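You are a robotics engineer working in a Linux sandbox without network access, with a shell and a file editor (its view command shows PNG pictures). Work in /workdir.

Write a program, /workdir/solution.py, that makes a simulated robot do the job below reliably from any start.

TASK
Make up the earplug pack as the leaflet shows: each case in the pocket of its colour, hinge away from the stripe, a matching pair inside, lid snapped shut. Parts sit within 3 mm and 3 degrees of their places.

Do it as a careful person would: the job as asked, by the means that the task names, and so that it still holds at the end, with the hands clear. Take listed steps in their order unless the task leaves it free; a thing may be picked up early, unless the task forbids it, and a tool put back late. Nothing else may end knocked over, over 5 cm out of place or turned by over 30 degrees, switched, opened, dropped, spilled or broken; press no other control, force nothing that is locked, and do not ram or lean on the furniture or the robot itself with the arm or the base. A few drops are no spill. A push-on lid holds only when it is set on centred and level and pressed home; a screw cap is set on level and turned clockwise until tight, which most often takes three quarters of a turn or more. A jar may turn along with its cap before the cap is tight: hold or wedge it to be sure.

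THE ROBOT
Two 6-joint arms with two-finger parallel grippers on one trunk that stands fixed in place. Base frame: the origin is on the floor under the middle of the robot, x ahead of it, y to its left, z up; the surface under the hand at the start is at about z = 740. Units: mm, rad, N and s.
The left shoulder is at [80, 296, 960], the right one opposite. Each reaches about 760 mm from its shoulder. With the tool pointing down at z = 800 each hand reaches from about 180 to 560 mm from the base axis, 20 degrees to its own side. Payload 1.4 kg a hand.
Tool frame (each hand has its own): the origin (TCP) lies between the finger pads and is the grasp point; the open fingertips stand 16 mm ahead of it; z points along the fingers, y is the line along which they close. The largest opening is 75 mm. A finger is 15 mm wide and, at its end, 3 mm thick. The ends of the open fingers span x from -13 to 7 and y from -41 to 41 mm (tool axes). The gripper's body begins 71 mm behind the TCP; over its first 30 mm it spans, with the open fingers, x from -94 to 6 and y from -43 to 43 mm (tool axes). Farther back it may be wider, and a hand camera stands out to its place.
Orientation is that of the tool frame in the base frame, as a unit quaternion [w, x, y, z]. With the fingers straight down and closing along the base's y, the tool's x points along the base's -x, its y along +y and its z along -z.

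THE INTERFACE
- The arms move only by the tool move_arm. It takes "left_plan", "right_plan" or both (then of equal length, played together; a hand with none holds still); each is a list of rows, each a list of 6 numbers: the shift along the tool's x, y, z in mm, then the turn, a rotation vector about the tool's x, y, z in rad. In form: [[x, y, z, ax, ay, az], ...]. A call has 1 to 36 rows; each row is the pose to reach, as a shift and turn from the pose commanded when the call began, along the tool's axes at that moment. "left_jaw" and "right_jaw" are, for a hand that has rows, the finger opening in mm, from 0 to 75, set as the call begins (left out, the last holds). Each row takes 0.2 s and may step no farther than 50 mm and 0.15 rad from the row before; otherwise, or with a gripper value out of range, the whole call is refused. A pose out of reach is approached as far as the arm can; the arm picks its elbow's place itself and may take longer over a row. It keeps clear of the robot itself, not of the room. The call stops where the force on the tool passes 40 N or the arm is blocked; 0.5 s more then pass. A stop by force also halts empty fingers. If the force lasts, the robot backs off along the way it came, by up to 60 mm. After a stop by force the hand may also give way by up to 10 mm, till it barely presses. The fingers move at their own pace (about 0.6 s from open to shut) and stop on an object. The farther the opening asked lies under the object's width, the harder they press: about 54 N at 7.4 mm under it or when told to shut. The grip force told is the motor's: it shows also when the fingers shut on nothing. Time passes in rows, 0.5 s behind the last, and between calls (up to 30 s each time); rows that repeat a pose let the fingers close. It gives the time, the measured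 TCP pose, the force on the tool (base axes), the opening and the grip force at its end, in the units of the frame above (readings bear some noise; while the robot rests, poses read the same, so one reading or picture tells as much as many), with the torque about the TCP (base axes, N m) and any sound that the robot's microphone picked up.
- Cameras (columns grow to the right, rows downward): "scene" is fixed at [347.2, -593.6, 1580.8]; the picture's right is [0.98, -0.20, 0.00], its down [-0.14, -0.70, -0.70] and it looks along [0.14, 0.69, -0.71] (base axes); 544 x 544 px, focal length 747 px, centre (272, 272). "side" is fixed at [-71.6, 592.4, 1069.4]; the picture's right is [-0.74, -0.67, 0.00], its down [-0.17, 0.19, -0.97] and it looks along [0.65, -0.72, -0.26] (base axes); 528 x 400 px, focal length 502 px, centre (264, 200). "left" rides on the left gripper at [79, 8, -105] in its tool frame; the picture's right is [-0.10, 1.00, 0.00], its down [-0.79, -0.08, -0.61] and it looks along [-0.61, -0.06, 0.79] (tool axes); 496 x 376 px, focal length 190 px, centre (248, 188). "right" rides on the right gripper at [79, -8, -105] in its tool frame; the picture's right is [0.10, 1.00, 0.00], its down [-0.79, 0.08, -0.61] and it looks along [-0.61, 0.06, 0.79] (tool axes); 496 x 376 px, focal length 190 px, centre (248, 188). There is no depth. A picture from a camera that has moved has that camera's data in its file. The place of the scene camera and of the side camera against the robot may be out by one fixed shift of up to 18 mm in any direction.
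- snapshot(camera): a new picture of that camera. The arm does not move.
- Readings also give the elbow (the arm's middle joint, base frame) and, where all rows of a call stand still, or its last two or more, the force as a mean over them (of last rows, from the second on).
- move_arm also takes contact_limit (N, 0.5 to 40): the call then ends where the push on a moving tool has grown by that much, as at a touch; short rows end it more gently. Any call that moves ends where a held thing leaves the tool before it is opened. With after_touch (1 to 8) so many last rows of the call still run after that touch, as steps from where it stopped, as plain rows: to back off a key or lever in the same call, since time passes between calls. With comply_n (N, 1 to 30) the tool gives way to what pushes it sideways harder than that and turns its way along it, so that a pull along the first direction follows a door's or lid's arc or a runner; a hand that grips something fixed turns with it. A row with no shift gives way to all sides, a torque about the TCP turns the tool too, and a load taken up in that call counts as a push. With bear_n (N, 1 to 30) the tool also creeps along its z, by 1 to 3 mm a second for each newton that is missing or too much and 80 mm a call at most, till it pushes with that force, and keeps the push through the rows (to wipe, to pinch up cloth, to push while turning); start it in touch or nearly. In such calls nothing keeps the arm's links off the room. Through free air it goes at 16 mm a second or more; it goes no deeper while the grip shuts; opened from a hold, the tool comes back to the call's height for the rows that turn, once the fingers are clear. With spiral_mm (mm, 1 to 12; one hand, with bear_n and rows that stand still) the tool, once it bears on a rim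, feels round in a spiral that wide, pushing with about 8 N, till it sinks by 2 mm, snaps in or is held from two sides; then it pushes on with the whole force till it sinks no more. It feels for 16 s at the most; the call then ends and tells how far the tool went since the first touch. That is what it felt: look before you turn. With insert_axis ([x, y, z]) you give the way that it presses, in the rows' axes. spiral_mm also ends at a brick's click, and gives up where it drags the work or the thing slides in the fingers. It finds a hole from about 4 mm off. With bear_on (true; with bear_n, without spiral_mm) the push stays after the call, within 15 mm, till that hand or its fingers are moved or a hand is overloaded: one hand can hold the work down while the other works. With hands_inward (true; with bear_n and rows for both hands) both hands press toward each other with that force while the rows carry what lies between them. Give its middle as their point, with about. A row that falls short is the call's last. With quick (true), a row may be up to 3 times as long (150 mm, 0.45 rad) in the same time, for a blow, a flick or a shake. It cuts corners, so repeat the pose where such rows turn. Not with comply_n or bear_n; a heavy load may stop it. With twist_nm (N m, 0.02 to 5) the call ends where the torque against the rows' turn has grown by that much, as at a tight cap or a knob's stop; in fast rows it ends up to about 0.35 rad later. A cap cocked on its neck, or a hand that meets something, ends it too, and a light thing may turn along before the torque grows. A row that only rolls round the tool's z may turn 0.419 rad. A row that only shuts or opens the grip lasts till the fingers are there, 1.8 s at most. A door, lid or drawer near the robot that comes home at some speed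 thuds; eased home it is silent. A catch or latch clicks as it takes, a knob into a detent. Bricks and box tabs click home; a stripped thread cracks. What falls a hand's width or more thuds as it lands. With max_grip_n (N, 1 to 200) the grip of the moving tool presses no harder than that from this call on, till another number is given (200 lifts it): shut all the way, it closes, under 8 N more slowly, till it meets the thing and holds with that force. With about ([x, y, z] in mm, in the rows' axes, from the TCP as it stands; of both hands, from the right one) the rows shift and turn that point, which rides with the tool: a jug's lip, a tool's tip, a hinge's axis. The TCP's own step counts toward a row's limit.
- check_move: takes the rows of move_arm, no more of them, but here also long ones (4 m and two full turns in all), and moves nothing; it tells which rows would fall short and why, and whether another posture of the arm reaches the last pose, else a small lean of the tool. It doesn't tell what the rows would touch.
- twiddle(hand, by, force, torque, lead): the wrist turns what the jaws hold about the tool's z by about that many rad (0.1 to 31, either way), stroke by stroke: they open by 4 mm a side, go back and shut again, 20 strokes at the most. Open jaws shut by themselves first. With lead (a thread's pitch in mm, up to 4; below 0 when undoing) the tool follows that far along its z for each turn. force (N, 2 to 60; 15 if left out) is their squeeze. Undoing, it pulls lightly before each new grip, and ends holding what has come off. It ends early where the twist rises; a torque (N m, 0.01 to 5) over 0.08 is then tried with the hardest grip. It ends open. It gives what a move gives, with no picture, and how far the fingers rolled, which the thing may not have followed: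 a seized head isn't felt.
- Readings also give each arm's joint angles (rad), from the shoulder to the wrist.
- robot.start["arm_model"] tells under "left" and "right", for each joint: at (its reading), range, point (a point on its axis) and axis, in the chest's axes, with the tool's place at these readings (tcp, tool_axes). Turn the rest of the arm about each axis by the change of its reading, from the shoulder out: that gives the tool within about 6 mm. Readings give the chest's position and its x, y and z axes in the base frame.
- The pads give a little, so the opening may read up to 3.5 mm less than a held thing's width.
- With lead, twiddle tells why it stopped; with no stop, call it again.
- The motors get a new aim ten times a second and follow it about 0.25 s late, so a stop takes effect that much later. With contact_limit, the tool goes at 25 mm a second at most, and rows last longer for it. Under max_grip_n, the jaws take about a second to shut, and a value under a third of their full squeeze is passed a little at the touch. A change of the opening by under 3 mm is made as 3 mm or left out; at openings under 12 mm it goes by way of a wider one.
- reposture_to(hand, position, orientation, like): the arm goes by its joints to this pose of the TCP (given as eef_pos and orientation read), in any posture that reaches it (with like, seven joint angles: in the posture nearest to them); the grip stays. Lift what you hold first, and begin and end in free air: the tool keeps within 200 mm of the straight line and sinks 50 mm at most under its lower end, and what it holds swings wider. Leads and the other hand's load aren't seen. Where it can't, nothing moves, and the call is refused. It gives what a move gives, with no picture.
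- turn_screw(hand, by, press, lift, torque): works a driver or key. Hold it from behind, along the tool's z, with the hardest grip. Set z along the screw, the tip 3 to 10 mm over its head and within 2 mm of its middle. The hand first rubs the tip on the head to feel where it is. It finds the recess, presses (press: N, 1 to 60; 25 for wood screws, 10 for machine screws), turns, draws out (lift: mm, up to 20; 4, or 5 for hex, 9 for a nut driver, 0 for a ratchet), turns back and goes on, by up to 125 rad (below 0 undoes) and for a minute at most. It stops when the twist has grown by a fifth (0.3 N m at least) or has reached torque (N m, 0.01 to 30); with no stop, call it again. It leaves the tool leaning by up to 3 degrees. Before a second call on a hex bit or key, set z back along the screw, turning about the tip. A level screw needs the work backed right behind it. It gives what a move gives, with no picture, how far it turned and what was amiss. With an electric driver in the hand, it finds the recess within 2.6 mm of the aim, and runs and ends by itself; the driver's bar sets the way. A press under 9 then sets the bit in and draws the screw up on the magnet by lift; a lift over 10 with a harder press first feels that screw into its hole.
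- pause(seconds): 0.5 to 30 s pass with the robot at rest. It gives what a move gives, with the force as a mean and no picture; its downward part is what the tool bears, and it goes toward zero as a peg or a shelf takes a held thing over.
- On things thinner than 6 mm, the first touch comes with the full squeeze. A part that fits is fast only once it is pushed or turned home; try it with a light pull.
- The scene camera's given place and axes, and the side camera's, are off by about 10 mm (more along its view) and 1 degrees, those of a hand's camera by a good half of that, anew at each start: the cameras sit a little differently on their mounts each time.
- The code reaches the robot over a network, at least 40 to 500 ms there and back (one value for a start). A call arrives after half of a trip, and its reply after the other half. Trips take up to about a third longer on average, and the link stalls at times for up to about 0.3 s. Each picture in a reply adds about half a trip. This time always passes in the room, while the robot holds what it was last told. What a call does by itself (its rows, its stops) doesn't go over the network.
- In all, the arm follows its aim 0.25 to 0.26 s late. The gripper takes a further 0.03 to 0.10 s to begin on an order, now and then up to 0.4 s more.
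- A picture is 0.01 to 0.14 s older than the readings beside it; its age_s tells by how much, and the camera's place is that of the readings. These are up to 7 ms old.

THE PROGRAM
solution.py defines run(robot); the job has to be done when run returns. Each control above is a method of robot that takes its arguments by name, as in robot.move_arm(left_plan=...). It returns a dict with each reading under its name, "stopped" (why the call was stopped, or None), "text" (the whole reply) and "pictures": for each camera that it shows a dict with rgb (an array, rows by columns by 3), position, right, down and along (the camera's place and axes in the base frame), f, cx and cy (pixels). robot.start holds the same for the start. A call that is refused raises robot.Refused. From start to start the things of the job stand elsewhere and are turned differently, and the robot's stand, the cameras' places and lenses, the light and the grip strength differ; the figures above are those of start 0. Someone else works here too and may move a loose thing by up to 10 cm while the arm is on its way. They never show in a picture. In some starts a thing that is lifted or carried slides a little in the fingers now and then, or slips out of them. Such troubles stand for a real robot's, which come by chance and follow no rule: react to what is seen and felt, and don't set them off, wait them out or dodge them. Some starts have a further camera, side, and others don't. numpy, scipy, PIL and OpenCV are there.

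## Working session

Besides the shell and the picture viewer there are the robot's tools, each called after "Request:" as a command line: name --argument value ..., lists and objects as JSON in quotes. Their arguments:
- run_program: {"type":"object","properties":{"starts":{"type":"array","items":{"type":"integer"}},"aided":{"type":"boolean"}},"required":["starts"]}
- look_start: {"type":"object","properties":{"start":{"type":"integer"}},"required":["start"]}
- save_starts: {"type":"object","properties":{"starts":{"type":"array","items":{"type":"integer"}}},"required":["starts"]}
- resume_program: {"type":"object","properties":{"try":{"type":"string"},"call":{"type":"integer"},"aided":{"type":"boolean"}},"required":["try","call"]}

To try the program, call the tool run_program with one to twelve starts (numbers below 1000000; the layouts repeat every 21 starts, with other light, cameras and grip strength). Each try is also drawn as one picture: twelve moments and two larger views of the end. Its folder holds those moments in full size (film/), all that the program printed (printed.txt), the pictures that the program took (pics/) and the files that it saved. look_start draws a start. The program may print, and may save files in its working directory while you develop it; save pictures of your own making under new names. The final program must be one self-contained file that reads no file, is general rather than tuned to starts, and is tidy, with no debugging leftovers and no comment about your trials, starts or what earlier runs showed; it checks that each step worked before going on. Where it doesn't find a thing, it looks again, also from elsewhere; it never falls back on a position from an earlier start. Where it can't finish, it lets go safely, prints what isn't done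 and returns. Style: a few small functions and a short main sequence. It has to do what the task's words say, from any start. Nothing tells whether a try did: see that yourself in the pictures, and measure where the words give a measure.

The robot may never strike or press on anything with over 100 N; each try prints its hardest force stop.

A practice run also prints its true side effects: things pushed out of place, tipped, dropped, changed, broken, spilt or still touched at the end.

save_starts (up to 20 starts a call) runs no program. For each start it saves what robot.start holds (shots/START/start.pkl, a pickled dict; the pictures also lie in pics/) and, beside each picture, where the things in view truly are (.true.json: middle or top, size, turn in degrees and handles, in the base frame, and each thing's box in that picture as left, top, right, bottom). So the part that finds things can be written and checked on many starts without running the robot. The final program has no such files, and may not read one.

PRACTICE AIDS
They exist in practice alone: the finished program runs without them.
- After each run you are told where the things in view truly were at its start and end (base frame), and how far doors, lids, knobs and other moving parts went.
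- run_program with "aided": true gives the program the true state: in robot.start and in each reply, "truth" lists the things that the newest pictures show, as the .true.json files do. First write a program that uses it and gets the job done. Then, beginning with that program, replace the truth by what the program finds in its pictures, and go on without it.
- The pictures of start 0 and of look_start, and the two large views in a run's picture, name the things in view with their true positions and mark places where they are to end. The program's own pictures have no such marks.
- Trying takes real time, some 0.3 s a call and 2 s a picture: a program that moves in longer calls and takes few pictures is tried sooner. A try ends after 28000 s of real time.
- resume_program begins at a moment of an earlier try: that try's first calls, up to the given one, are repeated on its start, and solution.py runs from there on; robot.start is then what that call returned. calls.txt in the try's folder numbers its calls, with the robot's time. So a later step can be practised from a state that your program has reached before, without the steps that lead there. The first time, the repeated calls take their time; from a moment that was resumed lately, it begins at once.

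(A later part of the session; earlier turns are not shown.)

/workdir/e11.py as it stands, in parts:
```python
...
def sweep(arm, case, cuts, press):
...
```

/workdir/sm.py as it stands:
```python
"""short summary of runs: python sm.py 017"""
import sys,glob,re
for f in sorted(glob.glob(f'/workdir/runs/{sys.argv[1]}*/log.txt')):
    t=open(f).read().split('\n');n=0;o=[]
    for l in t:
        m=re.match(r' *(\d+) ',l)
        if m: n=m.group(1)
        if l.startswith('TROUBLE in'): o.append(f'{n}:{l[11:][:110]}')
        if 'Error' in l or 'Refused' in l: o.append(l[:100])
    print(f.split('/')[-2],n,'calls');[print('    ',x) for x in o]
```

Request:
run_program --starts '[20,21,22,23,24,25,26,27,28,29,30,31]' --aided true

```text
start 20: the program ran to its end; ended at 734 s after 435 calls; force stops 0; side effects: none; picture: runs/025_start20/film.png
truly, at the start (base frame, mm): tinted case middle [535.0, 195.0, 756.0], turned -90.0 degrees; silicone plug middle [438.0, -78.0, 766.0], turned -90.0 degrees; silicone plug middle [438.0, 186.0, 766.0], turned -90.0 degrees; tinted case middle [535.0, -205.0, 756.0], turned -90.0 degrees; silicone plug middle [438.0, 90.0, 766.0], turned -90.0 degrees; silicone plug middle [438.0, -174.0, 766.0], turned -90.0 degrees; tinted case middle [535.0, 265.0, 756.0], turned -90.0 degrees; silicone plug middle [438.0, 138.0, 766.0], turned -90.0 degrees; silicone plug middle [438.0, -30.0, 766.0], turned -90.0 degrees; tinted case middle [535.0, -135.0, 756.0], turned -90.0 degrees; silicone plug middle [438.0, -126.0, 766.0], turned -90.0 degrees; silicone plug middle [438.0, 234.0, 766.0], turned -90.0 degrees; red case lid middle [571.0, 195.0, 767.0], turned to 146.3 degrees (shut 0.0, open 170.0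); green case lid middle [571.0, 265.0, 767.0], turned to 146.3 degrees (shut 0.0, open 170.0); earplug board middle [510.0, 30.0, 751.0], turned -90.0 degrees; blue case lid middle [571.0, -135.0, 767.0], turned to 146.3 degrees (shut 0.0, open 170.0)
truly, at the end (base frame, mm): tinted case middle [545.0, 113.0, 760.0], turned -90.0 degrees; silicone plug middle [547.0, 104.0, 763.0], turned -89.0 degrees; silicone plug middle [542.0, 115.0, 763.0], turned -90.0 degrees; tinted case middle [544.0, 57.0, 760.0], turned -90.0 degrees; silicone plug middle [542.0, 65.0, 763.0], turned -89.0 degrees; silicone plug middle [542.0, 51.0, 763.0], turned -83.0 degrees; tinted case middle [544.0, 3.0, 760.0], turned -90.0 degrees; silicone plug middle [541.0, 11.0, 763.0], turned -89.0 degrees; silicone plug middle [544.0, -3.0, 763.0], turned -86.0 degrees; tinted case middle [546.0, -51.0, 760.0], turned -90.0 degrees; silicone plug middle [546.0, -58.0, 763.0], turned -87.0 degrees; silicone plug middle [543.0, -43.0, 763.0], turned -86.0 degrees; red case lid middle [545.0, 113.0, 770.0], turned to -0.0 degrees (shut 0.0, open 170.0); yellow pyjama top middle [480.0, -616.0, 768.0], its own corners (two of the hem, then the upper outer ends) [[417.0, -598.0, 742.0], [446.0, -685.0, 742.0], [476.0, -712.0, 741.0], [436.0, -534.0, 741.0]], the middle of its top edge [580.0, -637.0, 742.0], 20% lying open; blue case lid middle [546.0, -51.0, 770.0], turned to -0.0 degrees (shut 0.0, open 170.0); yellow case lid middle [544.0, 57.0, 770.0], turned to -0.0 degrees (shut 0.0, open 170.0)
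truly, parts that move: red case lid turns from 0 (shut) to 170 (open) degrees: 146.3 at the start, -0 to 146.9 on the way, -0 at the end; green case lid turns from 0 (shut) to 170 (open) degrees: 146.3 at the start, -0 to 147.3 on the way, -0 at the end; blue case lid turns from 0 (shut) to 170 (open) degrees: 146.3 at the start, -0 to 147.6 on the way, -0 at the end; yellow case lid turns from 0 (shut) to 170 (open) degrees: 146.3 at the start, -0 to 149.9 on the way, -0 at the end
The red case is done.
The yellow case is done.
The green case is done.
The blue case is done.

start 21: the program ran to its end; ended at 688 s after 402 calls; force stops 0; side effects: none; picture: runs/025_start21/film.png
truly, at the start (base frame, mm): tinted case middle [535.0, 245.0, 756.0], turned -90.0 degrees; silicone plug middle [438.0, -28.0, 766.0], turned -90.0 degrees; silicone plug middle [438.0, 236.0, 766.0], turned -90.0 degrees; tinted case middle [535.0, -155.0, 756.0], turned -90.0 degrees; silicone plug middle [438.0, 140.0, 766.0], turned -90.0 degrees; silicone plug middle [438.0, -124.0, 766.0], turned -90.0 degrees; tinted case middle [535.0, 315.0, 756.0], turned -90.0 degrees; silicone plug middle [438.0, 188.0, 766.0], turned -90.0 degrees; silicone plug middle [438.0, 20.0, 766.0], turned -90.0 degrees; tinted case middle [535.0, -85.0, 756.0], turned -90.0 degrees; silicone plug middle [438.0, -76.0, 766.0], turned -90.0 degrees; silicone plug middle [438.0, 284.0, 766.0], turned -90.0 degrees; blue case lid middle [571.0, -85.0, 767.0], turned to 146.3 degrees (shut 0.0, open 170.0); red case lid middle [571.0, 245.0, 767.0], turned to 146.3 degrees (shut 0.0, open 170.0); yellow case lid middle [571.0, -155.0, 767.0], turned to 146.3 degrees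 (shut 0.0, open 170.0); earplug board middle [510.0, 80.0, 751.0], turned -90.0 degrees
truly, at the end (base frame, mm): tinted case middle [545.0, 163.0, 760.0], turned -90.0 degrees; silicone plug middle [543.0, 155.0, 763.0], turned -90.0 degrees; silicone plug middle [543.0, 170.0, 763.0], turned -87.0 degrees; tinted case middle [545.0, 107.0, 760.0], turned -90.0 degrees; silicone plug middle [542.0, 114.0, 763.0], turned -89.0 degrees; silicone plug middle [543.0, 100.0, 763.0], turned -88.0 degrees; tinted case middle [545.0, 52.0, 760.0], turned -90.0 degrees; silicone plug middle [546.0, 56.0, 763.0], turned -89.0 degrees; silicone plug middle [543.0, 42.0, 763.0], turned -90.0 degrees; tinted case middle [543.0, -1.0, 760.0], turned -90.0 degrees; silicone plug middle [541.0, -7.0, 763.0], turned -86.0 degrees; silicone plug middle [541.0, 7.0, 763.0], turned -87.0 degrees; yellow pyjama top middle [480.0, -566.0, 768.0], its own corners (two of the hem, then the upper outer ends) [[417.0, -548.0, 742.0], [446.0, -635.0, 742.0], [476.0, -662.0, 741.0], [436.0, -484.0, 741.0]], the middle of its top edge [580.0, -587.0, 742.0], 20% lying open; red case lid middle [545.0, 163.0, 770.0], turned to -0.0 degrees (shut 0.0, open 170.0); yellow case lid middle [545.0, 107.0, 770.0], turned to -0.0 degrees (shut 0.0, open 170.0); earplug board middle [510.0, 80.0, 751.0], turned -90.0 degrees
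truly, parts that move: blue case lid turns from 0 (shut) to 170 (open) degrees: 146.3 at the start, -0 to 147.4 on the way, -0 at the end; red case lid turns from 0 (shut) to 170 (open) degrees: 146.3 at the start, -0 to 147.1 on the way, -0 at the end; yellow case lid turns from 0 (shut) to 170 (open) degrees: 146.3 at the start, -0 to 147.5 on the way, -0 at the end; green case lid turns from 0 (shut) to 170 (open) degrees: 146.3 at the start, -0 to 147.4 on the way, -0 at the end
The red case is done.
The yellow case is done.
The green case is done.
The blue case is done.

start 22: the program ran to its end; ended at 778 s after 468 calls; force stops 0; side effects: none; picture: runs/025_start22/film.png
truly, at the start (base frame, mm): tinted case middle [535.0, 145.0, 756.0], turned -90.0 degrees; silicone plug middle [438.0, -128.0, 766.0], turned -90.0 degrees; silicone plug middle [438.0, 136.0, 766.0], turned -90.0 degrees; tinted case middle [535.0, -255.0, 756.0], turned -90.0 degrees; silicone plug middle [438.0, 40.0, 766.0], turned -90.0 degrees; silicone plug middle [438.0, -224.0, 766.0], turned -90.0 degrees; tinted case middle [535.0, 215.0, 756.0], turned -90.0 degrees; silicone plug middle [438.0, 88.0, 766.0], turned -90.0 degrees; silicone plug middle [438.0, -80.0, 766.0], turned -90.0 degrees; tinted case middle [535.0, -185.0, 756.0], turned -90.0 degrees; silicone plug middle [438.0, -176.0, 766.0], turned -90.0 degrees; silicone plug middle [438.0, 184.0, 766.0], turned -90.0 degrees; yellow pyjama top middle [479.0, -666.0, 768.0], its own corners (two of the hem, then the upper outer ends) [[417.0, -648.0, 742.0], [446.0, -736.0, 742.0], [476.0, -763.0, 741.0], [436.0, -583.0, 741.0]], the middle of its top edge [582.0, -689.0, 754.0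], 21% lying open; red case lid middle [571.0, 145.0, 767.0], turned to 146.3 degrees (shut 0.0, open 170.0); green case lid middle [571.0, 215.0, 767.0], turned to 146.3 degrees (shut 0.0, open 170.0); earplug board middle [510.0, -20.0, 751.0], turned -90.0 degrees
truly, at the end (base frame, mm): tinted case middle [545.0, 62.0, 760.0], turned -90.0 degrees; silicone plug middle [542.0, 54.0, 763.0], turned -93.0 degrees; silicone plug middle [544.0, 69.0, 763.0], turned -87.0 degrees; tinted case middle [545.0, 7.0, 760.0], turned -90.0 degrees; silicone plug middle [542.0, 15.0, 763.0], turned -88.0 degrees; silicone plug middle [544.0, 0.0, 763.0], turned -88.0 degrees; tinted case middle [545.0, -47.0, 760.0], turned -90.0 degrees; silicone plug middle [543.0, -40.0, 763.0], turned -89.0 degrees; silicone plug middle [544.0, -53.0, 763.0], turned -84.0 degrees; tinted case middle [545.0, -102.0, 760.0], turned -90.0 degrees; silicone plug middle [544.0, -109.0, 763.0], turned -90.0 degrees; silicone plug middle [543.0, -95.0, 763.0], turned -86.0 degrees; blue case lid middle [545.0, -102.0, 770.0], turned to -0.0 degrees (shut 0.0, open 170.0); red case lid middle [545.0, 62.0, 770.0], turned to -0.0 degrees (shut 0.0, open 170.0); green case lid middle [545.0, -47.0, 770.0], turned to -0.0 degrees (shut 0.0, open 170.0); yellow pyjama top middle [479.0, -666.0, 768.0], its own corners (two of the hem, then the upper outer ends) [[417.0, -648.0, 742.0], [446.0, -736.0, 742.0], [476.0, -763.0, 741.0], [436.0, -583.0, 741.0]], the middle of its top edge [582.0, -689.0, 754.0], 21% lying open
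truly, parts that move: red case lid turns from 0 (shut) to 170 (open) degrees: 146.3 at the start, -0 to 147.4 on the way, -0 at the end; green case lid turns from 0 (shut) to 170 (open) degrees: 146.3 at the start, -0 to 147.3 on the way, -0 at the end; yellow case lid turns from 0 (shut) to 170 (open) degrees: 146.3 at the start, -0 to 147.2 on the way, -0 at the end; blue case lid turns from 0 (shut) to 170 (open) degrees: 146.3 at the start, -0 to 148.6 on the way, -0 at the end
The red case is done.
The yellow case is done.
The green case is done.
The blue case is done.

start 23: the program ran to its end; ended at 665 s after 413 calls; force stops 0; side effects: none; picture: runs/025_start23/film.png
truly, at the start (base frame, mm): tinted case middle [535.0, 245.0, 756.0], turned -90.0 degrees; silicone plug middle [438.0, -28.0, 766.0], turned -90.0 degrees; silicone plug middle [438.0, 236.0, 766.0], turned -90.0 degrees; tinted case middle [535.0, -155.0, 756.0], turned -90.0 degrees; silicone plug middle [438.0, 140.0, 766.0], turned -90.0 degrees; silicone plug middle [438.0, -124.0, 766.0], turned -90.0 degrees; tinted case middle [535.0, 315.0, 756.0], turned -90.0 degrees; silicone plug middle [438.0, 188.0, 766.0], turned -90.0 degrees; silicone plug middle [438.0, 20.0, 766.0], turned -90.0 degrees; tinted case middle [535.0, -85.0, 756.0], turned -90.0 degrees; silicone plug middle [438.0, -76.0, 766.0], turned -90.0 degrees; silicone plug middle [438.0, 284.0, 766.0], turned -90.0 degrees; yellow pyjama top middle [480.0, -566.0, 768.0], its own corners (two of the hem, then the upper outer ends) [[417.0, -548.0, 742.0], [446.0, -635.0, 742.0], [476.0, -662.0, 741.0], [436.0, -484.0, 741.0]], the middle of its top edge [580.0, -588.0, 742.0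], 20% lying open
truly, at the end (base frame, mm): tinted case middle [544.0, 163.0, 760.0], turned -90.0 degrees; silicone plug middle [544.0, 154.0, 763.0], turned -91.0 degrees; silicone plug middle [542.0, 169.0, 763.0], turned -89.0 degrees; tinted case middle [544.0, 107.0, 760.0], turned -90.0 degrees; silicone plug middle [541.0, 117.0, 763.0], turned -90.0 degrees; silicone plug middle [542.0, 99.0, 763.0], turned -89.0 degrees; tinted case middle [544.0, 53.0, 760.0], turned -90.0 degrees; silicone plug middle [542.0, 61.0, 763.0], turned -89.0 degrees; silicone plug middle [543.0, 46.0, 763.0], turned -88.0 degrees; tinted case middle [544.0, -3.0, 760.0], turned -90.0 degrees; silicone plug middle [542.0, -11.0, 763.0], turned -90.0 degrees; silicone plug middle [540.0, 7.0, 763.0], turned -90.0 degrees; yellow pyjama top middle [480.0, -566.0, 768.0], its own corners (two of the hem, then the upper outer ends) [[417.0, -548.0, 742.0], [446.0, -635.0, 742.0], [476.0, -662.0, 741.0], [436.0, -484.0, 741.0]], the middle of its top edge [580.0, -588.0, 742.0], 20% lying open; red case lid middle [544.0, 163.0, 770.0], turned to -0.0 degrees (shut 0.0, open 170.0); yellow case lid middle [544.0, 107.0, 770.0], turned to -0.0 degrees (shut 0.0, open 170.0); earplug board middle [510.0, 80.0, 751.0], turned -90.0 degrees
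truly, parts that move: yellow case lid turns from 0 (shut) to 170 (open) degrees: 146.3 at the start, -0 to 147.8 on the way, -0 at the end; blue case lid turns from 0 (shut) to 170 (open) degrees: 146.3 at the start, -0 to 148.9 on the way, -0 at the end; red case lid turns from 0 (shut) to 170 (open) degrees: 146.3 at the start, -0 to 147 on the way, -0 at the end; green case lid turns from 0 (shut) to 170 (open) degrees: 146.3 at the start, -0 to 147.3 on the way, -0 at the end
The red case is done.
The yellow case is done.
The green case is done.
The blue case is done.

start 24: the program ran to its end; ended at 823 s after 428 calls; force stops 0; side effects: none; picture: runs/025_start24/film.png
truly, at the start (base frame, mm): tinted case middle [535.0, 195.0, 756.0], turned -90.0 degrees; silicone plug middle [438.0, -78.0, 766.0], turned -90.0 degrees; silicone plug middle [438.0, 186.0, 766.0], turned -90.0 degrees; tinted case middle [535.0, -205.0, 756.0], turned -90.0 degrees; silicone plug middle [438.0, 90.0, 766.0], turned -90.0 degrees; silicone plug middle [438.0, -174.0, 766.0], turned -90.0 degrees; tinted case middle [535.0, 265.0, 756.0], turned -90.0 degrees; silicone plug middle [438.0, 138.0, 766.0], turned -90.0 degrees; silicone plug middle [438.0, -30.0, 766.0], turned -90.0 degrees; tinted case middle [535.0, -135.0, 756.0], turned -90.0 degrees; silicone plug middle [438.0, -126.0, 766.0], turned -90.0 degrees; silicone plug middle [438.0, 234.0, 766.0], turned -90.0 degrees; yellow pyjama top middle [480.0, -616.0, 768.0], its own corners (two of the hem, then the upper outer ends) [[417.0, -598.0, 742.0], [446.0, -685.0, 742.0], [476.0, -712.0, 741.0], [436.0, -534.0, 741.0]], the middle of its top edge [580.0, -637.0, 742.0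], 20% lying open; earplug board middle [510.0, 30.0, 751.0], turned -90.0 degrees; pack tray middle [540.0, 30.0, 755.0], turned -90.0 degrees; red case lid middle [571.0, 195.0, 767.0], turned to 146.3 degrees (shut 0.0, open 170.0)
truly, at the end (base frame, mm): tinted case middle [544.0, 112.0, 760.0], turned -90.0 degrees; silicone plug middle [542.0, 105.0, 763.0], turned -88.0 degrees; silicone plug middle [543.0, 119.0, 763.0], turned -88.0 degrees; tinted case middle [545.0, 57.0, 760.0], turned -90.0 degrees; silicone plug middle [543.0, 65.0, 763.0], turned -87.0 degrees; silicone plug middle [544.0, 50.0, 763.0], turned -88.0 degrees; tinted case middle [544.0, 3.0, 760.0], turned -90.0 degrees; silicone plug middle [542.0, 12.0, 763.0], turned -87.0 degrees; silicone plug middle [542.0, -6.0, 763.0], turned -92.0 degrees; tinted case middle [545.0, -51.0, 760.0], turned -90.0 degrees; silicone plug middle [545.0, -60.0, 763.0], turned -91.0 degrees; silicone plug middle [542.0, -44.0, 763.0], turned -89.0 degrees; red case lid middle [544.0, 112.0, 770.0], turned to -0.0 degrees (shut 0.0, open 170.0); yellow case lid middle [545.0, 57.0, 770.0], turned to -0.0 degrees (shut 0.0, open 170.0); yellow pyjama top middle [480.0, -616.0, 768.0], its own corners (two of the hem, then the upper outer ends) [[417.0, -598.0, 742.0], [446.0, -685.0, 742.0], [476.0, -712.0, 741.0], [436.0, -534.0, 741.0]], the middle of its top edge [580.0, -637.0, 742.0], 20% lying open; blue case lid middle [545.0, -51.0, 770.0], turned to -0.0 degrees (shut 0.0, open 170.0)
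truly, parts that move: red case lid turns from 0 (shut) to 170 (open) degrees: 146.3 at the start, -0 to 147.3 on the way, -0 at the end; yellow case lid turns from 0 (shut) to 170 (open) degrees: 146.3 at the start, -0 to 147.4 on the way, -0 at the end; blue case lid turns from 0 (shut) to 170 (open) degrees: 146.3 at the start, -0 to 147.5 on the way, -0 at the end; green case lid turns from 0 (shut) to 170 (open) degrees: 146.3 at the start, -0 to 147.6 on the way, -0 at the end
The red case is done.
The yellow case is done.
The green case is done.
The blue case is done.

start 25: the program ran to its end; ended at 600 s after 385 calls; force stops 0; side effects: none; picture: runs/025_start25/film.png
truly, at the start (base frame, mm): tinted case middle [535.0, 95.0, 756.0], turned -90.0 degrees; silicone plug middle [438.0, -178.0, 766.0], turned -90.0 degrees; silicone plug middle [438.0, 86.0, 766.0], turned -90.0 degrees; tinted case middle [535.0, -305.0, 756.0], turned -90.0 degrees; silicone plug middle [438.0, -10.0, 766.0], turned -90.0 degrees; silicone plug middle [438.0, -274.0, 766.0], turned -90.0 degrees; tinted case middle [535.0, 165.0, 756.0], turned -90.0 degrees; silicone plug middle [438.0, 38.0, 766.0], turned -90.0 degrees; silicone plug middle [438.0, -130.0, 766.0], turned -90.0 degrees; tinted case middle [535.0, -235.0, 756.0], turned -90.0 degrees; silicone plug middle [438.0, -226.0, 766.0], turned -90.0 degrees; silicone plug middle [438.0, 134.0, 766.0], turned -90.0 degrees; yellow pyjama top middle [480.0, -716.0, 768.0], its own corners (two of the hem, then the upper outer ends) [[417.0, -698.0, 742.0], [446.0, -785.0, 742.0], [476.0, -812.0, 741.0], [436.0, -634.0, 741.0]], the middle of its top edge [580.0, -737.0, 742.0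], 20% lying open; yellow case lid middle [571.0, -305.0, 767.0], turned to 146.3 degrees (shut 0.0, open 170.0)
truly, at the end (base frame, mm): tinted case middle [544.0, 11.0, 760.0], turned -90.0 degrees; silicone plug middle [543.0, 5.0, 763.0], turned -88.0 degrees; silicone plug middle [544.0, 18.0, 763.0], turned -88.0 degrees; tinted case middle [545.0, -42.0, 760.0], turned -90.0 degrees; silicone plug middle [544.0, -37.0, 763.0], turned -88.0 degrees; silicone plug middle [543.0, -51.0, 763.0], turned -90.0 degrees; tinted case middle [544.0, -98.0, 760.0], turned -90.0 degrees; silicone plug middle [542.0, -93.0, 763.0], turned -85.0 degrees; silicone plug middle [542.0, -105.0, 763.0], turned -85.0 degrees; tinted case middle [545.0, -152.0, 760.0], turned -90.0 degrees; silicone plug middle [543.0, -160.0, 763.0], turned -95.0 degrees; silicone plug middle [542.0, -143.0, 763.0], turned -91.0 degrees; blue case lid middle [544.0, -152.0, 770.0], turned to -0.0 degrees (shut 0.0, open 170.0); green case lid middle [544.0, -98.0, 770.0], turned to -0.0 degrees (shut 0.0, open 170.0); earplug board middle [510.0, -70.0, 751.0], turned -90.0 degrees; pack tray middle [539.0, -70.0, 755.0], turned -90.0 degrees
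truly, parts that move: yellow case lid turns from 0 (shut) to 170 (open) degrees: 146.3 at the start, -0 to 147.1 on the way, -0 at the end; blue case lid turns from 0 (shut) to 170 (open) degrees: 146.3 at the start, -0 to 147.5 on the way, -0 at the end; green case lid turns from 0 (shut) to 170 (open) degrees: 146.3 at the start, -0 to 147.3 on the way, -0 at the end; red case lid turns from 0 (shut) to 170 (open) degrees: 146.3 at the start, -0 to 146.9 on the way, -0 at the end
The red case is done.
The yellow case is done.
The green case is done.
The blue case is done.

start 26: the program ran to its end; ended at 799 s after 432 calls; force stops 0; side effects: none; picture: runs/025_start26/film.png
truly, at the start (base frame, mm): tinted case middle [535.0, 195.0, 756.0], turned -90.0 degrees; silicone plug middle [438.0, -78.0, 766.0], turned -90.0 degrees; silicone plug middle [438.0, 186.0, 766.0], turned -90.0 degrees; tinted case middle [535.0, -205.0, 756.0], turned -90.0 degrees; silicone plug middle [438.0, 90.0, 766.0], turned -90.0 degrees; silicone plug middle [438.0, -174.0, 766.0], turned -90.0 degrees; tinted case middle [535.0, 265.0, 756.0], turned -90.0 degrees; silicone plug middle [438.0, 138.0, 766.0], turned -90.0 degrees; silicone plug middle [438.0, -30.0, 766.0], turned -90.0 degrees; tinted case middle [535.0, -135.0, 756.0], turned -90.0 degrees; silicone plug middle [438.0, -126.0, 766.0], turned -90.0 degrees; silicone plug middle [438.0, 234.0, 766.0], turned -90.0 degrees; red case lid middle [571.0, 195.0, 767.0], turned to 146.3 degrees (shut 0.0, open 170.0); green case lid middle [571.0, 265.0, 767.0], turned to 146.3 degrees (shut 0.0, open 170.0); earplug board middle [510.0, 30.0, 751.0], turned -90.0 degrees; yellow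 pyjama top middle [480.0, -616.0, 768.0], its own corners (two of the hem, then the upper outer ends) [[417.0, -598.0, 742.0], [446.0, -685.0, 742.0], [476.0, -712.0, 741.0], [436.0, -534.0, 741.0]], the middle of its top edge [580.0, -637.0, 742.0], 20% lying open
truly, at the end (base frame, mm): tinted case middle [545.0, 114.0, 760.0], turned -90.0 degrees; silicone plug middle [544.0, 105.0, 763.0], turned -94.0 degrees; silicone plug middle [543.0, 122.0, 763.0], turned -84.0 degrees; tinted case middle [544.0, 58.0, 760.0], turned -90.0 degrees; silicone plug middle [542.0, 62.0, 763.0], turned -86.0 degrees; silicone plug middle [543.0, 49.0, 763.0], turned -90.0 degrees; tinted case middle [545.0, 3.0, 760.0], turned -90.0 degrees; silicone plug middle [544.0, 10.0, 763.0], turned -85.0 degrees; silicone plug middle [543.0, -5.0, 763.0], turned -91.0 degrees; tinted case middle [545.0, -51.0, 760.0], turned -90.0 degrees; silicone plug middle [543.0, -59.0, 763.0], turned -91.0 degrees; silicone plug middle [544.0, -41.0, 763.0], turned -82.0 degrees; yellow pyjama top middle [480.0, -616.0, 768.0], its own corners (two of the hem, then the upper outer ends) [[417.0, -598.0, 742.0], [446.0, -685.0, 742.0], [476.0, -712.0, 741.0], [436.0, -534.0, 741.0]], the middle of its top edge [580.0, -637.0, 742.0], 20% lying open; red case lid middle [545.0, 114.0, 770.0], turned to -0.0 degrees (shut 0.0, open 170.0); folded pyjama top middle [678.0, -467.0, 782.0], turned 65.0 degrees; folded pyjama top middle [672.0, -470.0, 761.0], turned 63.0 degrees
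truly, parts that move: red case lid turns from 0 (shut) to 170 (open) degrees: 146.3 at the start, -0 to 147.7 on the way, -0 at the end; green case lid turns from 0 (shut) to 170 (open) degrees: 146.3 at the start, -0 to 147.9 on the way, -0 at the end; yellow case lid turns from 0 (shut) to 170 (open) degrees: 146.3 at the start, -0 to 147.6 on the way, -0 at the end; blue case lid turns from 0 (shut) to 170 (open) degrees: 146.3 at the start, -0 to 148.5 on the way, -0 at the end
The red case is done.
The yellow case is done.
The green case is done.
The blue case is done.

start 27: the program ran to its end; ended at 704 s after 460 calls; force stops 0; side effects: none; picture: runs/025_start27/film.png
truly, at the start (base frame, mm): tinted case middle [535.0, 195.0, 756.0], turned -90.0 degrees; silicone plug middle [438.0, -78.0, 766.0], turned -90.0 degrees; silicone plug middle [438.0, 186.0, 766.0], turned -90.0 degrees; tinted case middle [535.0, -205.0, 756.0], turned -90.0 degrees; silicone plug middle [438.0, 90.0, 766.0], turned -90.0 degrees; silicone plug middle [438.0, -174.0, 766.0], turned -90.0 degrees; tinted case middle [535.0, 265.0, 756.0], turned -90.0 degrees; silicone plug middle [438.0, 138.0, 766.0], turned -90.0 degrees; silicone plug middle [438.0, -30.0, 766.0], turned -90.0 degrees; tinted case middle [535.0, -135.0, 756.0], turned -90.0 degrees; silicone plug middle [438.0, -126.0, 766.0], turned -90.0 degrees; silicone plug middle [438.0, 234.0, 766.0], turned -90.0 degrees; red case lid middle [571.0, 195.0, 767.0], turned to 146.3 degrees (shut 0.0, open 170.0); green case lid middle [571.0, 265.0, 767.0], turned to 146.3 degrees (shut 0.0, open 170.0); blue case lid middle [571.0, -135.0, 767.0], turned to 146.3 degrees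 (shut 0.0, open 170.0); earplug board middle [510.0, 30.0, 751.0], turned -90.0 degrees
truly, at the end (base frame, mm): tinted case middle [544.0, 113.0, 760.0], turned -90.0 degrees; silicone plug middle [543.0, 103.0, 763.0], turned -90.0 degrees; silicone plug middle [543.0, 116.0, 763.0], turned -89.0 degrees; tinted case middle [544.0, 57.0, 760.0], turned -90.0 degrees; silicone plug middle [542.0, 65.0, 763.0], turned -85.0 degrees; silicone plug middle [542.0, 50.0, 763.0], turned -91.0 degrees; tinted case middle [545.0, 4.0, 760.0], turned -90.0 degrees; silicone plug middle [542.0, 13.0, 763.0], turned -87.0 degrees; silicone plug middle [542.0, -4.0, 763.0], turned -92.0 degrees; tinted case middle [545.0, -51.0, 760.0], turned -90.0 degrees; silicone plug middle [544.0, -60.0, 763.0], turned -89.0 degrees; silicone plug middle [543.0, -47.0, 763.0], turned -87.0 degrees; red case lid middle [544.0, 113.0, 770.0], turned to -0.0 degrees (shut 0.0, open 170.0); yellow pyjama top middle [479.0, -616.0, 769.0], its own corners (two of the hem, then the upper outer ends) [[417.0, -598.0, 742.0], [446.0, -686.0, 742.0], [476.0, -713.0, 741.0], [437.0, -533.0, 741.0]], the middle of its top edge [580.0, -633.0, 747.0], 20% lying open; blue case lid middle [545.0, -51.0, 770.0], turned to -0.0 degrees (shut 0.0, open 170.0); yellow case lid middle [543.0, 57.0, 770.0], turned to -0.0 degrees (shut 0.0, open 170.0)
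truly, parts that move: red case lid turns from 0 (shut) to 170 (open) degrees: 146.3 at the start, -0 to 147.1 on the way, -0 at the end; green case lid turns from 0 (shut) to 170 (open) degrees: 146.3 at the start, -0 to 147.4 on the way, -0 at the end; blue case lid turns from 0 (shut) to 170 (open) degrees: 146.3 at the start, -0 to 149.4 on the way, -0 at the end; yellow case lid turns from 0 (shut) to 170 (open) degrees: 146.3 at the start, -0 to 147.5 on the way, -0 at the end
The red case is done.
The yellow case is done.
The green case is done.
The blue case is done.

start 28: the program ran to its end; ended at 620 s after 347 calls; force stops 0; side effects: none; picture: runs/025_start28/film.png
truly, at the start (base frame, mm): tinted case middle [535.0, 195.0, 756.0], turned -90.0 degrees; silicone plug middle [438.0, -78.0, 766.0], turned -90.0 degrees; silicone plug middle [438.0, 186.0, 766.0], turned -90.0 degrees; tinted case middle [535.0, -205.0, 756.0], turned -90.0 degrees; silicone plug middle [438.0, 90.0, 766.0], turned -90.0 degrees; silicone plug middle [438.0, -174.0, 766.0], turned -90.0 degrees; tinted case middle [535.0, 265.0, 756.0], turned -90.0 degrees; silicone plug middle [438.0, 138.0, 766.0], turned -90.0 degrees; silicone plug middle [438.0, -30.0, 766.0], turned -90.0 degrees; tinted case middle [535.0, -135.0, 756.0], turned -90.0 degrees; silicone plug middle [438.0, -126.0, 766.0], turned -90.0 degrees; silicone plug middle [438.0, 234.0, 766.0], turned -90.0 degrees; yellow pyjama top middle [479.0, -617.0, 769.0], its own corners (two of the hem, then the upper outer ends) [[417.0, -598.0, 742.0], [446.0, -686.0, 742.0], [476.0, -713.0, 741.0], [438.0, -533.0, 741.0]], the middle of its top edge [580.0, -636.0, 742.0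], 21% lying open; folded pyjama top middle [648.0, -489.0, 782.0], turned 75.0 degrees; folded pyjama top middle [641.0, -487.0, 761.0], turned 74.0 degrees; yellow case lid middle [571.0, -205.0, 767.0], turned to 146.3 degrees (shut 0.0, open 170.0)
truly, at the end (base frame, mm): tinted case middle [592.0, 171.0, 756.0], turned -15.0 degrees; silicone plug middle [438.0, -78.0, 766.0], turned -90.0 degrees; silicone plug middle [438.0, 186.0, 766.0], turned -90.0 degrees; tinted case middle [545.0, 56.0, 760.0], turned -90.0 degrees; silicone plug middle [544.0, 64.0, 763.0], turned -88.0 degrees; silicone plug middle [542.0, 49.0, 763.0], turned -90.0 degrees; tinted case middle [545.0, 1.0, 760.0], turned -90.0 degrees; silicone plug middle [542.0, 9.0, 763.0], turned -85.0 degrees; silicone plug middle [543.0, -6.0, 763.0], turned -88.0 degrees; tinted case middle [545.0, -52.0, 760.0], turned -90.0 degrees; silicone plug middle [543.0, -60.0, 763.0], turned -89.0 degrees; silicone plug middle [542.0, -42.0, 763.0], turned -90.0 degrees; red case lid middle [602.0, 205.0, 767.0], turned to 147.6 degrees (shut 0.0, open 170.0); yellow pyjama top middle [479.0, -617.0, 769.0], its own corners (two of the hem, then the upper outer ends) [[417.0, -598.0, 742.0], [446.0, -686.0, 742.0], [476.0, -713.0, 741.0], [438.0, -533.0, 741.0]], the middle of its top edge [580.0, -636.0, 742.0], 21% lying open; folded pyjama top middle [648.0, -489.0, 782.0], turned 75.0 degrees; folded pyjama top middle [641.0, -487.0, 761.0], turned 74.0 degrees
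truly, parts that move: yellow case lid turns from 0 (shut) to 170 (open) degrees: 146.3 at the start, -0 to 147.1 on the way, -0 at the end; blue case lid turns from 0 (shut) to 170 (open) degrees: 146.3 at the start, -0 to 154.5 on the way, -0 at the end; red case lid turns from 0 (shut) to 170 (open) degrees: 146.3 at the start, 146.3 to 147.6 on the way, 147.6 at the end; green case lid turns from 0 (shut) to 170 (open) degrees: 146.3 at the start, -0 to 147.1 on the way, -0 at the end
The red case is not done: no arm reaches the red case.
The yellow case is done.
The green case is done.
The blue case is done.

start 29: the program ran to its end; ended at 942 s after 552 calls; force stops 0; side effects: flanged yellow on the floor; picture: runs/025_start29/film.png
truly, at the start (base frame, mm): tinted case middle [535.0, 195.0, 756.0], turned -90.0 degrees; silicone plug middle [438.0, -78.0, 766.0], turned -90.0 degrees; silicone plug middle [438.0, 186.0, 766.0], turned -90.0 degrees; tinted case middle [535.0, -205.0, 756.0], turned -90.0 degrees; silicone plug middle [438.0, 90.0, 766.0], turned -90.0 degrees; silicone plug middle [438.0, -174.0, 766.0], turned -90.0 degrees; tinted case middle [535.0, 265.0, 756.0], turned -90.0 degrees; silicone plug middle [438.0, 138.0, 766.0], turned -90.0 degrees; silicone plug middle [438.0, -30.0, 766.0], turned -90.0 degrees; tinted case middle [535.0, -135.0, 756.0], turned -90.0 degrees; silicone plug middle [438.0, -126.0, 766.0], turned -90.0 degrees; silicone plug middle [438.0, 234.0, 766.0], turned -90.0 degrees; blue case lid middle [571.0, -135.0, 767.0], turned to 146.3 degrees (shut 0.0, open 170.0); earplug board middle [510.0, 30.0, 751.0], turned -90.0 degrees; yellow case lid middle [571.0, -205.0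, 767.0], turned to 146.3 degrees (shut 0.0, open 170.0); pack tray middle [540.0, 30.0, 755.0], turned -90.0 degrees
truly, at the end (base frame, mm): tinted case middle [545.0, 113.0, 760.0], turned -90.0 degrees; silicone plug middle [543.0, 105.0, 763.0], turned -90.0 degrees; silicone plug middle [543.0, 120.0, 763.0], turned -88.0 degrees; tinted case middle [292.0, -361.0, 750.0], turned 179.0 degrees; silicone plug middle [187.0, -779.0, 6.0], turned 138.0 degrees; silicone plug middle [533.0, -353.0, 746.0], turned -55.0 degrees; tinted case middle [544.0, 3.0, 760.0], turned -90.0 degrees; silicone plug middle [543.0, 8.0, 763.0], turned -87.0 degrees; silicone plug middle [541.0, -6.0, 763.0], turned -91.0 degrees; tinted case middle [545.0, -51.0, 760.0], turned -90.0 degrees; silicone plug middle [546.0, -59.0, 763.0], turned -85.0 degrees; silicone plug middle [542.0, -47.0, 763.0], turned -85.0 degrees; yellow case lid middle [293.0, -324.0, 750.0], turned to 145.9 degrees (shut 0.0, open 170.0); red case lid middle [545.0, 113.0, 770.0], turned to -0.0 degrees (shut 0.0, open 170.0); yellow pyjama top middle [479.0, -616.0, 769.0], its own corners (two of the hem, then the upper outer ends) [[417.0, -598.0, 742.0], [446.0, -686.0, 742.0], [476.0, -713.0, 741.0], [437.0, -533.0, 741.0]], the middle of its top edge [580.0, -639.0, 753.0], 21% lying open; earplug board middle [510.0, 30.0, 751.0], turned -90.0 degrees
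truly, parts that move: blue case lid turns from 0 (shut) to 170 (open) degrees: 146.3 at the start, -0 to 148 on the way, -0 at the end; yellow case lid turns from 0 (shut) to 170 (open) degrees: 146.3 at the start, 145.9 to 147.5 on the way, 145.9 at the end; red case lid turns from 0 (shut) to 170 (open) degrees: 146.3 at the start, -0 to 147.4 on the way, -0 at the end; green case lid turns from 0 (shut) to 170 (open) degrees: 146.3 at the start, -0 to 147.3 on the way, -0 at the end
The red case is done.
The yellow case is not done: the yellow case isn't to be seen.
The green case is done.
The blue case is done.

start 30: the program ran to its end; ended at 794 s after 438 calls; force stops 0; side effects: none; picture: runs/025_start30/film.png
truly, at the start (base frame, mm): tinted case middle [535.0, 195.0, 756.0], turned -90.0 degrees; silicone plug middle [438.0, -78.0, 766.0], turned -90.0 degrees; silicone plug middle [438.0, 186.0, 766.0], turned -90.0 degrees; tinted case middle [535.0, -205.0, 756.0], turned -90.0 degrees; silicone plug middle [438.0, 90.0, 766.0], turned -90.0 degrees; silicone plug middle [438.0, -174.0, 766.0], turned -90.0 degrees; tinted case middle [535.0, 265.0, 756.0], turned -90.0 degrees; silicone plug middle [438.0, 138.0, 766.0], turned -90.0 degrees; silicone plug middle [438.0, -30.0, 766.0], turned -90.0 degrees; tinted case middle [535.0, -135.0, 756.0], turned -90.0 degrees; silicone plug middle [438.0, -126.0, 766.0], turned -90.0 degrees; silicone plug middle [438.0, 234.0, 766.0], turned -90.0 degrees; blue case lid middle [571.0, -135.0, 767.0], turned to 146.3 degrees (shut 0.0, open 170.0); yellow case lid middle [571.0, -205.0, 767.0], turned to 146.3 degrees (shut 0.0, open 170.0); earplug board middle [510.0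, 30.0, 751.0], turned -90.0 degrees; pack tray middle [540.0, 30.0, 755.0], turned -90.0 degrees
truly, at the end (base frame, mm): tinted case middle [544.0, 112.0, 760.0], turned -90.0 degrees; silicone plug middle [545.0, 105.0, 763.0], turned -89.0 degrees; silicone plug middle [545.0, 120.0, 763.0], turned -94.0 degrees; tinted case middle [545.0, 57.0, 760.0], turned -90.0 degrees; silicone plug middle [542.0, 66.0, 763.0], turned -87.0 degrees; silicone plug middle [543.0, 50.0, 763.0], turned -87.0 degrees; tinted case middle [545.0, 3.0, 760.0], turned -90.0 degrees; silicone plug middle [543.0, 11.0, 763.0], turned -88.0 degrees; silicone plug middle [543.0, -5.0, 763.0], turned -87.0 degrees; tinted case middle [545.0, -51.0, 760.0], turned -90.0 degrees; silicone plug middle [543.0, -60.0, 763.0], turned -91.0 degrees; silicone plug middle [542.0, -45.0, 763.0], turned -90.0 degrees; red case lid middle [544.0, 112.0, 770.0], turned to -0.0 degrees (shut 0.0, open 170.0); yellow pyjama top middle [479.0, -616.0, 768.0], its own corners (two of the hem, then the upper outer ends) [[417.0, -598.0, 742.0], [445.0, -686.0, 742.0], [476.0, -713.0, 741.0], [436.0, -533.0, 741.0]], the middle of its top edge [579.0, -639.0, 754.0], 20% lying open; yellow case lid middle [545.0, 57.0, 770.0], turned to -0.0 degrees (shut 0.0, open 170.0); earplug board middle [510.0, 30.0, 751.0], turned -90.0 degrees
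truly, parts that move: blue case lid turns from 0 (shut) to 170 (open) degrees: 146.3 at the start, -0 to 147.7 on the way, -0 at the end; yellow case lid turns from 0 (shut) to 170 (open) degrees: 146.3 at the start, -0 to 151.3 on the way, -0 at the end; green case lid turns from 0 (shut) to 170 (open) degrees: 146.3 at the start, -0 to 147.9 on the way, -0 at the end; red case lid turns from 0 (shut) to 170 (open) degrees: 146.3 at the start, -0 to 147.6 on the way, -0 at the end
The red case is done.
The yellow case is done.
The green case is done.
The blue case is done.

start 31: the program ran to its end; ended at 719 s after 454 calls; force stops 0; side effects: none; picture: runs/025_start31/film.png
truly, at the start (base frame, mm): tinted case middle [535.0, 145.0, 756.0], turned -90.0 degrees; silicone plug middle [438.0, -128.0, 766.0], turned -90.0 degrees; silicone plug middle [438.0, 136.0, 766.0], turned -90.0 degrees; tinted case middle [535.0, -255.0, 756.0], turned -90.0 degrees; silicone plug middle [438.0, 40.0, 766.0], turned -90.0 degrees; silicone plug middle [438.0, -224.0, 766.0], turned -90.0 degrees; tinted case middle [535.0, 215.0, 756.0], turned -90.0 degrees; silicone plug middle [438.0, 88.0, 766.0], turned -90.0 degrees; silicone plug middle [438.0, -80.0, 766.0], turned -90.0 degrees; tinted case middle [535.0, -185.0, 756.0], turned -90.0 degrees; silicone plug middle [438.0, -176.0, 766.0], turned -90.0 degrees; silicone plug middle [438.0, 184.0, 766.0], turned -90.0 degrees; yellow pyjama top middle [480.0, -666.0, 768.0], its own corners (two of the hem, then the upper outer ends) [[417.0, -648.0, 742.0], [446.0, -735.0, 742.0], [476.0, -762.0, 741.0], [436.0, -583.0, 741.0]], the middle of its top edge [580.0, -686.0, 742.0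], 20% lying open; yellow case lid middle [571.0, -255.0, 767.0], turned to 146.3 degrees (shut 0.0, open 170.0); green case lid middle [571.0, 215.0, 767.0], turned to 146.3 degrees (shut 0.0, open 170.0)
truly, at the end (base frame, mm): tinted case middle [544.0, 63.0, 760.0], turned -90.0 degrees; silicone plug middle [543.0, 54.0, 763.0], turned -94.0 degrees; silicone plug middle [542.0, 70.0, 763.0], turned -90.0 degrees; tinted case middle [545.0, 8.0, 760.0], turned -90.0 degrees; silicone plug middle [542.0, 14.0, 763.0], turned -90.0 degrees; silicone plug middle [544.0, -1.0, 763.0], turned -94.0 degrees; tinted case middle [544.0, -46.0, 760.0], turned -90.0 degrees; silicone plug middle [541.0, -42.0, 763.0], turned -84.0 degrees; silicone plug middle [544.0, -54.0, 763.0], turned -86.0 degrees; tinted case middle [545.0, -101.0, 760.0], turned -90.0 degrees; silicone plug middle [544.0, -109.0, 763.0], turned -90.0 degrees; silicone plug middle [543.0, -98.0, 763.0], turned -92.0 degrees; blue case lid middle [545.0, -101.0, 770.0], turned to -0.0 degrees (shut 0.0, open 170.0); red case lid middle [544.0, 63.0, 770.0], turned to -0.0 degrees (shut 0.0, open 170.0); yellow pyjama top middle [480.0, -666.0, 768.0], its own corners (two of the hem, then the upper outer ends) [[417.0, -648.0, 742.0], [446.0, -735.0, 742.0], [476.0, -762.0, 741.0], [436.0, -583.0, 741.0]], the middle of its top edge [580.0, -686.0, 742.0], 20% lying open; earplug board middle [510.0, -20.0, 751.0], turned -90.0 degrees
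truly, parts that move: yellow case lid turns from 0 (shut) to 170 (open) degrees: 146.3 at the start, -0 to 147.3 on the way, -0 at the end; green case lid turns from 0 (shut) to 170 (open) degrees: 146.3 at the start, 146.3 to 147.7 on the way, 147.7 at the end; blue case lid turns from 0 (shut) to 170 (open) degrees: 146.3 at the start, -0 to 147.4 on the way, -0 at the end; red case lid turns from 0 (shut) to 170 (open) degrees: 146.3 at the start, -0 to 147.4 on the way, -0 at the end
The red case is done.
The yellow case is done.
The green case is not done: the right arm can't reach there.
The blue case is done.
```

```bash
cd /workdir && python sm.py 025 | cut -c1-130
```

```text
025_start20 435 calls
     357:shut_case the yellow case isn't shut in its pocket
025_start21 402 calls
025_start22 468 calls
     93:pick the blue case has moved
025_start23 413 calls
     41:pick the yellow case isn't where it was
     242:pick the green plug isn't where it was
025_start24 428 calls
025_start25 385 calls
025_start26 432 calls
     351:shut_lid the left arm can't reach there
     356:shut_lid the left arm can't reach there
025_start27 460 calls
025_start28 347 calls
     19:pick the red case has moved
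     19:seat_case no arm reaches the red case
     19:seat_case no arm reaches the red case
     19:seat_case no arm reaches the red case
     19:seat_case no arm reaches the red case
     19:seat_case no arm reaches the red case
     97:seat_case no arm reaches the red case
     97:seat_case no arm reaches the red case
     263:seat_case no arm reaches the red case
     263:seat_case no arm reaches the red case
     327:seat_case no arm reaches the red case
     333:seat_case no arm reaches the red case
025_start29 552 calls
     363:shut_case the yellow case isn't shut in its pocket
     380:search the yellow case isn't to be seen
     398:search the yellow case isn't to be seen
     416:search the yellow case isn't to be seen
     434:search the yellow case isn't to be seen
     454:search the yellow case isn't to be seen
     519:search the yellow case isn't to be seen
     541:search the yellow case isn't to be seen
025_start30 438 calls
025_start31 454 calls
     378:shut_lid the right arm can't reach there
     383:shut_lid the right arm can't reach there
     388:shut_lid the right arm can't reach there
     393:shut_lid the right arm can't reach there
     398:shut_lid the right arm can't reach there
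     403:shut_lid the right arm can't reach there
     436:shut_lid the right arm can't reach there
     445:shut_lid the right arm can't reach there
```

```bash
cd /workdir
grep -A14 "SHUT_LID .* yellow" runs/025_start29/log.txt | cut -c1-200; grep -A14 "SHUT_LID .* yellow" runs/025_start20/log.txt | head -16| cut -c1-200; grep -A14 "SHUT_LID .* blue" runs/025_start28/log.txt | head -16| cut -c1-200; grep -A12 "SHUT_LID .* green" runs/025_start31/log.txt | head -12| cut -c1-200
```

```text
SHUT_LID left yellow case
 349 l 6r (9.0,34.9,66.8|r-0.1 p20.0 y-0.3) dq[  0 -13 -31  44   0   0] miss[ 0  1 -3  4  2  2] w14.3 F[0 0 0] 
 350 l 9r (103.6,27.3,63.0|r0.1 p33.3 y-0.1) dq[ -31  253 -410  -73   95  -66] miss[ -2  -6  12 -17   4   0] w14.3 F[-7  4 -1] 
 351 look (104.0,29.7,62.3|r0.2 p33.2 y0.2) jump[ 0.4  2.4 -0.7] sh 0.95 chi 1.8 tray[-0.1  0. ] c1.0
 352 l 9r (108.2,28.9,25.9|r0.1 p34.0 y0.3) dq[   2   26  105 -145    2   -1] miss[  2  -3  13 -11  -2  -1] w14.3 F[ 5 -3  0] 
 353 look (107.4,27.9,25.0|r0.0 p33.9 y0.2) jump[-0.7 -1.  -0.9] sh 0.83 chi 1.3 tray[-0.1 -0.1] c0.8
 354 l 7r (106.5,27.8,13.6|r-0.1 p34.1 y0.2) dq[  1   0  44 -46   0   0] miss[ 0  1 -5  6  0  0] w14.3 F[-1  1 -1] 
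 355 look (107.4,28.1,14.2|r-0.1 p34.2 y0.2) jump[0.9 0.3 0.6] sh 0.92 chi 0.8 tray[-0.1 -0.1] c1.1
 356 l 30r (27.2,29.5,19.9|r0.3 p33.7 y0.2) dq[  72 -352  654 -282   35   64] miss[ 2 -3  1 -4  0  3] w14.3 F[-1  1  1] 
 357 l 10r (18.4,36.0,7.0|r1.4 p31.7 y0.3) dq[0 0 0 0 0 0] miss[  2 -15 -14 -11   0   0] w14.3 F[ 0  0 -2] 
 358 l 7r (21.6,34.1,16.7|r0.9 p32.7 y0.2) dq[  0 -16   0   0   0   0] miss[0 3 0 0 0 2] w14.3 F[ 3 -2  0] 
 359 l 8r (14.6,35.1,44.9|r1.0 p32.9 y0.1) dq[  8 -75  17  60   4   7] miss[ 2  2 -4  6 -1  4] w14.3 F[ 1 -1  0] 
INSPECT yellow case
 360 l 12r (9.7,72.8,56.9|r0.1 p12.3 y0.1) dq[-131  252 -577  635 -209  -65] miss[ -1  11 -13   7  -3  -3] w14.3 F[-1  0  1] 
 361 look (9.9,72.4,58.2|r0.1 p12.5 y0.0) jump[ 0.2 -0.3  1.3] sh 0.95 chi 1.5 tray[-0.1 -0.1] c0.5
SHUT_LID left yellow case
 339 l 6r (9.2,35.8,67.2|r-0.1 p12.0 y-0.5) dq[  0  -4 -41  45   0   0] miss[ 0  1 -1  2  0  0] w13.6 F[-1  0  0] 
 340 l 11r (107.3,24.3,70.8|r-0.5 p30.9 y-0.1) dq[ -16  164 -258 -195  130  -50] miss[-3  4 14  0  0 -1] w13.6 F[-7  4  0] 
 341 look (106.9,25.4,69.5|r-0.5 p30.7 y0.1) jump[-0.4  1.1 -1.2] sh 0.89 chi 1.5 tray[-0.3  0.1] c0.7
 342 l 10r (102.4,28.7,13.1|r0.3 p29.3 y0.0) dq[  -1   15  152 -153    2   -4] miss[ -1  -6 -22  15   0  -1] w13.6 F[ 5 -2 -1] 
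 343 look (101.9,29.5,12.4|r0.5 p29.2 y-0.0) jump[-0.4  0.8 -0.7] sh 0.84 chi 1.8 tray[-0.3  0.1] c1.2
 344 l 6r (98.5,30.4,3.2|r0.4 p28.7 y0.3) dq[  0  -5  12 -23   0   2] miss[  0  -2 -28   5   2  -5] w13.6 F[ 9 -4 -2] 
 345 look (99.2,30.0,3.6|r0.3 p28.9 y0.3) jump[ 0.6 -0.5  0.4] sh 0.92 chi 1.0 tray[-0.4 -0. ] c1.3
 346 l 6r (102.6,27.7,9.7|r-0.1 p29.8 y0.1) dq[  0 -15   0 -12   0  -5] miss[-1 -6  1 -4  0 -3] w13.6 F[ 6 -3  0] 
 347 look (102.4,28.2,10.5|r-0.1 p29.8 y0.2) jump[-0.2  0.6  0.8] sh 0.93 chi 1.2 tray[-0.5 -0.1] c1.3
 348 l 6r (106.1,27.1,14.9|r-0.2 p30.6 y-0.0) dq[  0   0   0 -11   3  -4] miss[ 0  2  9 -7  1  1] w13.6 F[ 1 -1 -1] 
 349 look (105.9,27.0,14.7|r-0.2 p30.5 y-0.1) jump[-0.2 -0.  -0.2] sh 0.92 chi 0.9 tray[-0.6 -0.2] c1.3
 350 l 30r (29.5,27.6,22.8|r-0.2 p30.4 y0.0) dq[  69 -360  669 -285   30   66] miss[2 1 1 5 0 2] w13.6 F[-2  1  0] 
 351 l 10r (24.7,30.7,17.1|r0.5 p29.4 y0.1) dq[0 0 0 0 0 0] miss[ 0 -5 -9 -6 -2  0] w13.6 F[-5  3 -2] 
 352 l 7r (27.8,28.9,25.4|r-0.0 p30.3 y0.1) dq[  0 -16   0   0   0   0] miss[ 0 -1  2  0  0  0] w13.6 F[ 0  0 -1] 
--
SHUT_LID right blue case
 308 r 25r (104.7,-82.4,63.1|r0.3 p30.0 y0.2) dq[  613  1202 -1457   -53   249   613] miss[  0   5 -14  12   5   2] w13.5 F[-2 -1  0] 
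 309 look (104.5,-84.5,62.1|r0.1 p29.9 y-0.1) jump[-0.2 -2.1 -1. ] sh 0.94 chi 2.4 tray[-0.5 -0.7] c0.2
 310 r 9r (104.3,-82.7,24.2|r0.0 p30.0 y0.1) dq[   3   -2  161 -159    3    1] miss[ -1  12 -18   7   1   1] w13.5 F[-5 -3  0] 
 311 look (106.0,-81.7,26.2|r0.3 p30.3 y0.2) jump[1.7 1.1 2.1] sh 0.97 chi 1.4 tray[-0.3 -0.7] c1.1
 312 r 8r (104.3,-84.0,11.2|r-0.2 p30.1 y-0.0) dq[  0   8  35 -36   3   1] miss[ 0  1 -9  7 -4  1] w13.5 F[-6 -3  0] 
 313 look (103.7,-83.9,11.1|r-0.2 p30.0 y0.0) jump[-0.6  0.1 -0.1] sh 0.94 chi 0.9 tray[-0.5 -0.7] c0.9
 314 r 30r (29.1,-83.7,22.2|r-0.1 p30.5 y-0.2) dq[  69 -381  703 -309   27   65] miss[ 1  1  0  5 -6 -1] w13.5 F[4 3 0] {'heard': 'click'}
 315 r 7r (30.5,-83.2,26.8|r0.1 p30.9 y-0.4) dq[  0 -16   0   0   0   0] miss[ 0 -7  0 -1 -2 -2] w13.5 F[0 0 0] 
 316 r 8r (21.5,-83.4,54.9|r0.2 p30.8 y-0.5) dq[  8 -72  13  61   3   7] miss[ 0  3 -5  1  0 -3] w13.5 F[0 1 0] 
INSPECT blue case
 317 r 8r (9.5,-37.4,54.7|r-0.1 p19.9 y0.1) dq[  52  274 -560  465  -76   78] miss[-1  0  0 -1  0  1] w13.5 F[2 2 0] 
 318 look (9.1,-36.0,54.7|r-0.1 p20.0 y0.2) jump[-0.5  1.4  0.1] sh 0.96 chi 1.7 tray[-0.5 -0.7] c0.4
 319 r 9r (7.3,-128.8,54.0|r0.0 p11.7 y-0.1) dq[-181  -81  150   34 -105 -158] miss[  1  10 -22   8   2  -1] w13.5 F[-8 -3 -1] 
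 320 look (8.2,-130.3,53.7|r-0.1 p11.8 y-0.3) jump[ 0.9 -1.5 -0.3] sh 0.95 chi 1.0 tray[-0.4 -0.7] c0.2
SHUT_LID right green case
TROUBLE in shut_lid the right arm can't reach there
INSPECT green case
 379 r 25r (9.8,14.8,52.9|r-0.4 p19.5 y-0.2) dq[  733  1120 -1202   -28   205   705] miss[  4  -9  11 -12  -1   1] w13.5 F[3 2 0] 
 380 look (9.0,15.7,52.7|r-0.4 p19.5 y0.0) jump[-0.8  0.9 -0.1] sh 0.97 chi 1.3 tray[-0.7  0.6] c0.7
 381 r 9r (12.2,-74.2,54.3|r0.1 p12.1 y-0.2) dq[-175 -106  190    6 -108 -155] miss[ 5 -5  7  0  1  1] w13.5 F[2 0 0] 
 382 look (13.1,-75.8,54.0|r0.1 p12.2 y-0.6) jump[ 0.9 -1.6 -0.3] sh 0.96 chi 1.8 tray[-0.5  0.7] c0.4
       green case (35.2,-26.2,0.6|r-0.7 p2.6 y-0.3) d[ 0.9  0.6 -2.9] lid -0 sh 0.69 ov 0.67 TRUE [ 34.  -26.    3.8] t0 y0
       green case (33.1,-25.1,4.3|r-1.8 p0.7 y-1.9) d[-1.2  1.7  0.8] lid 147 sh 0.83 ov 0.80 TRUE [ 34.  -26.    3.8] t0 y0
SHUT_CASE green
FILL_CASE green
SEAT_CASE green
```

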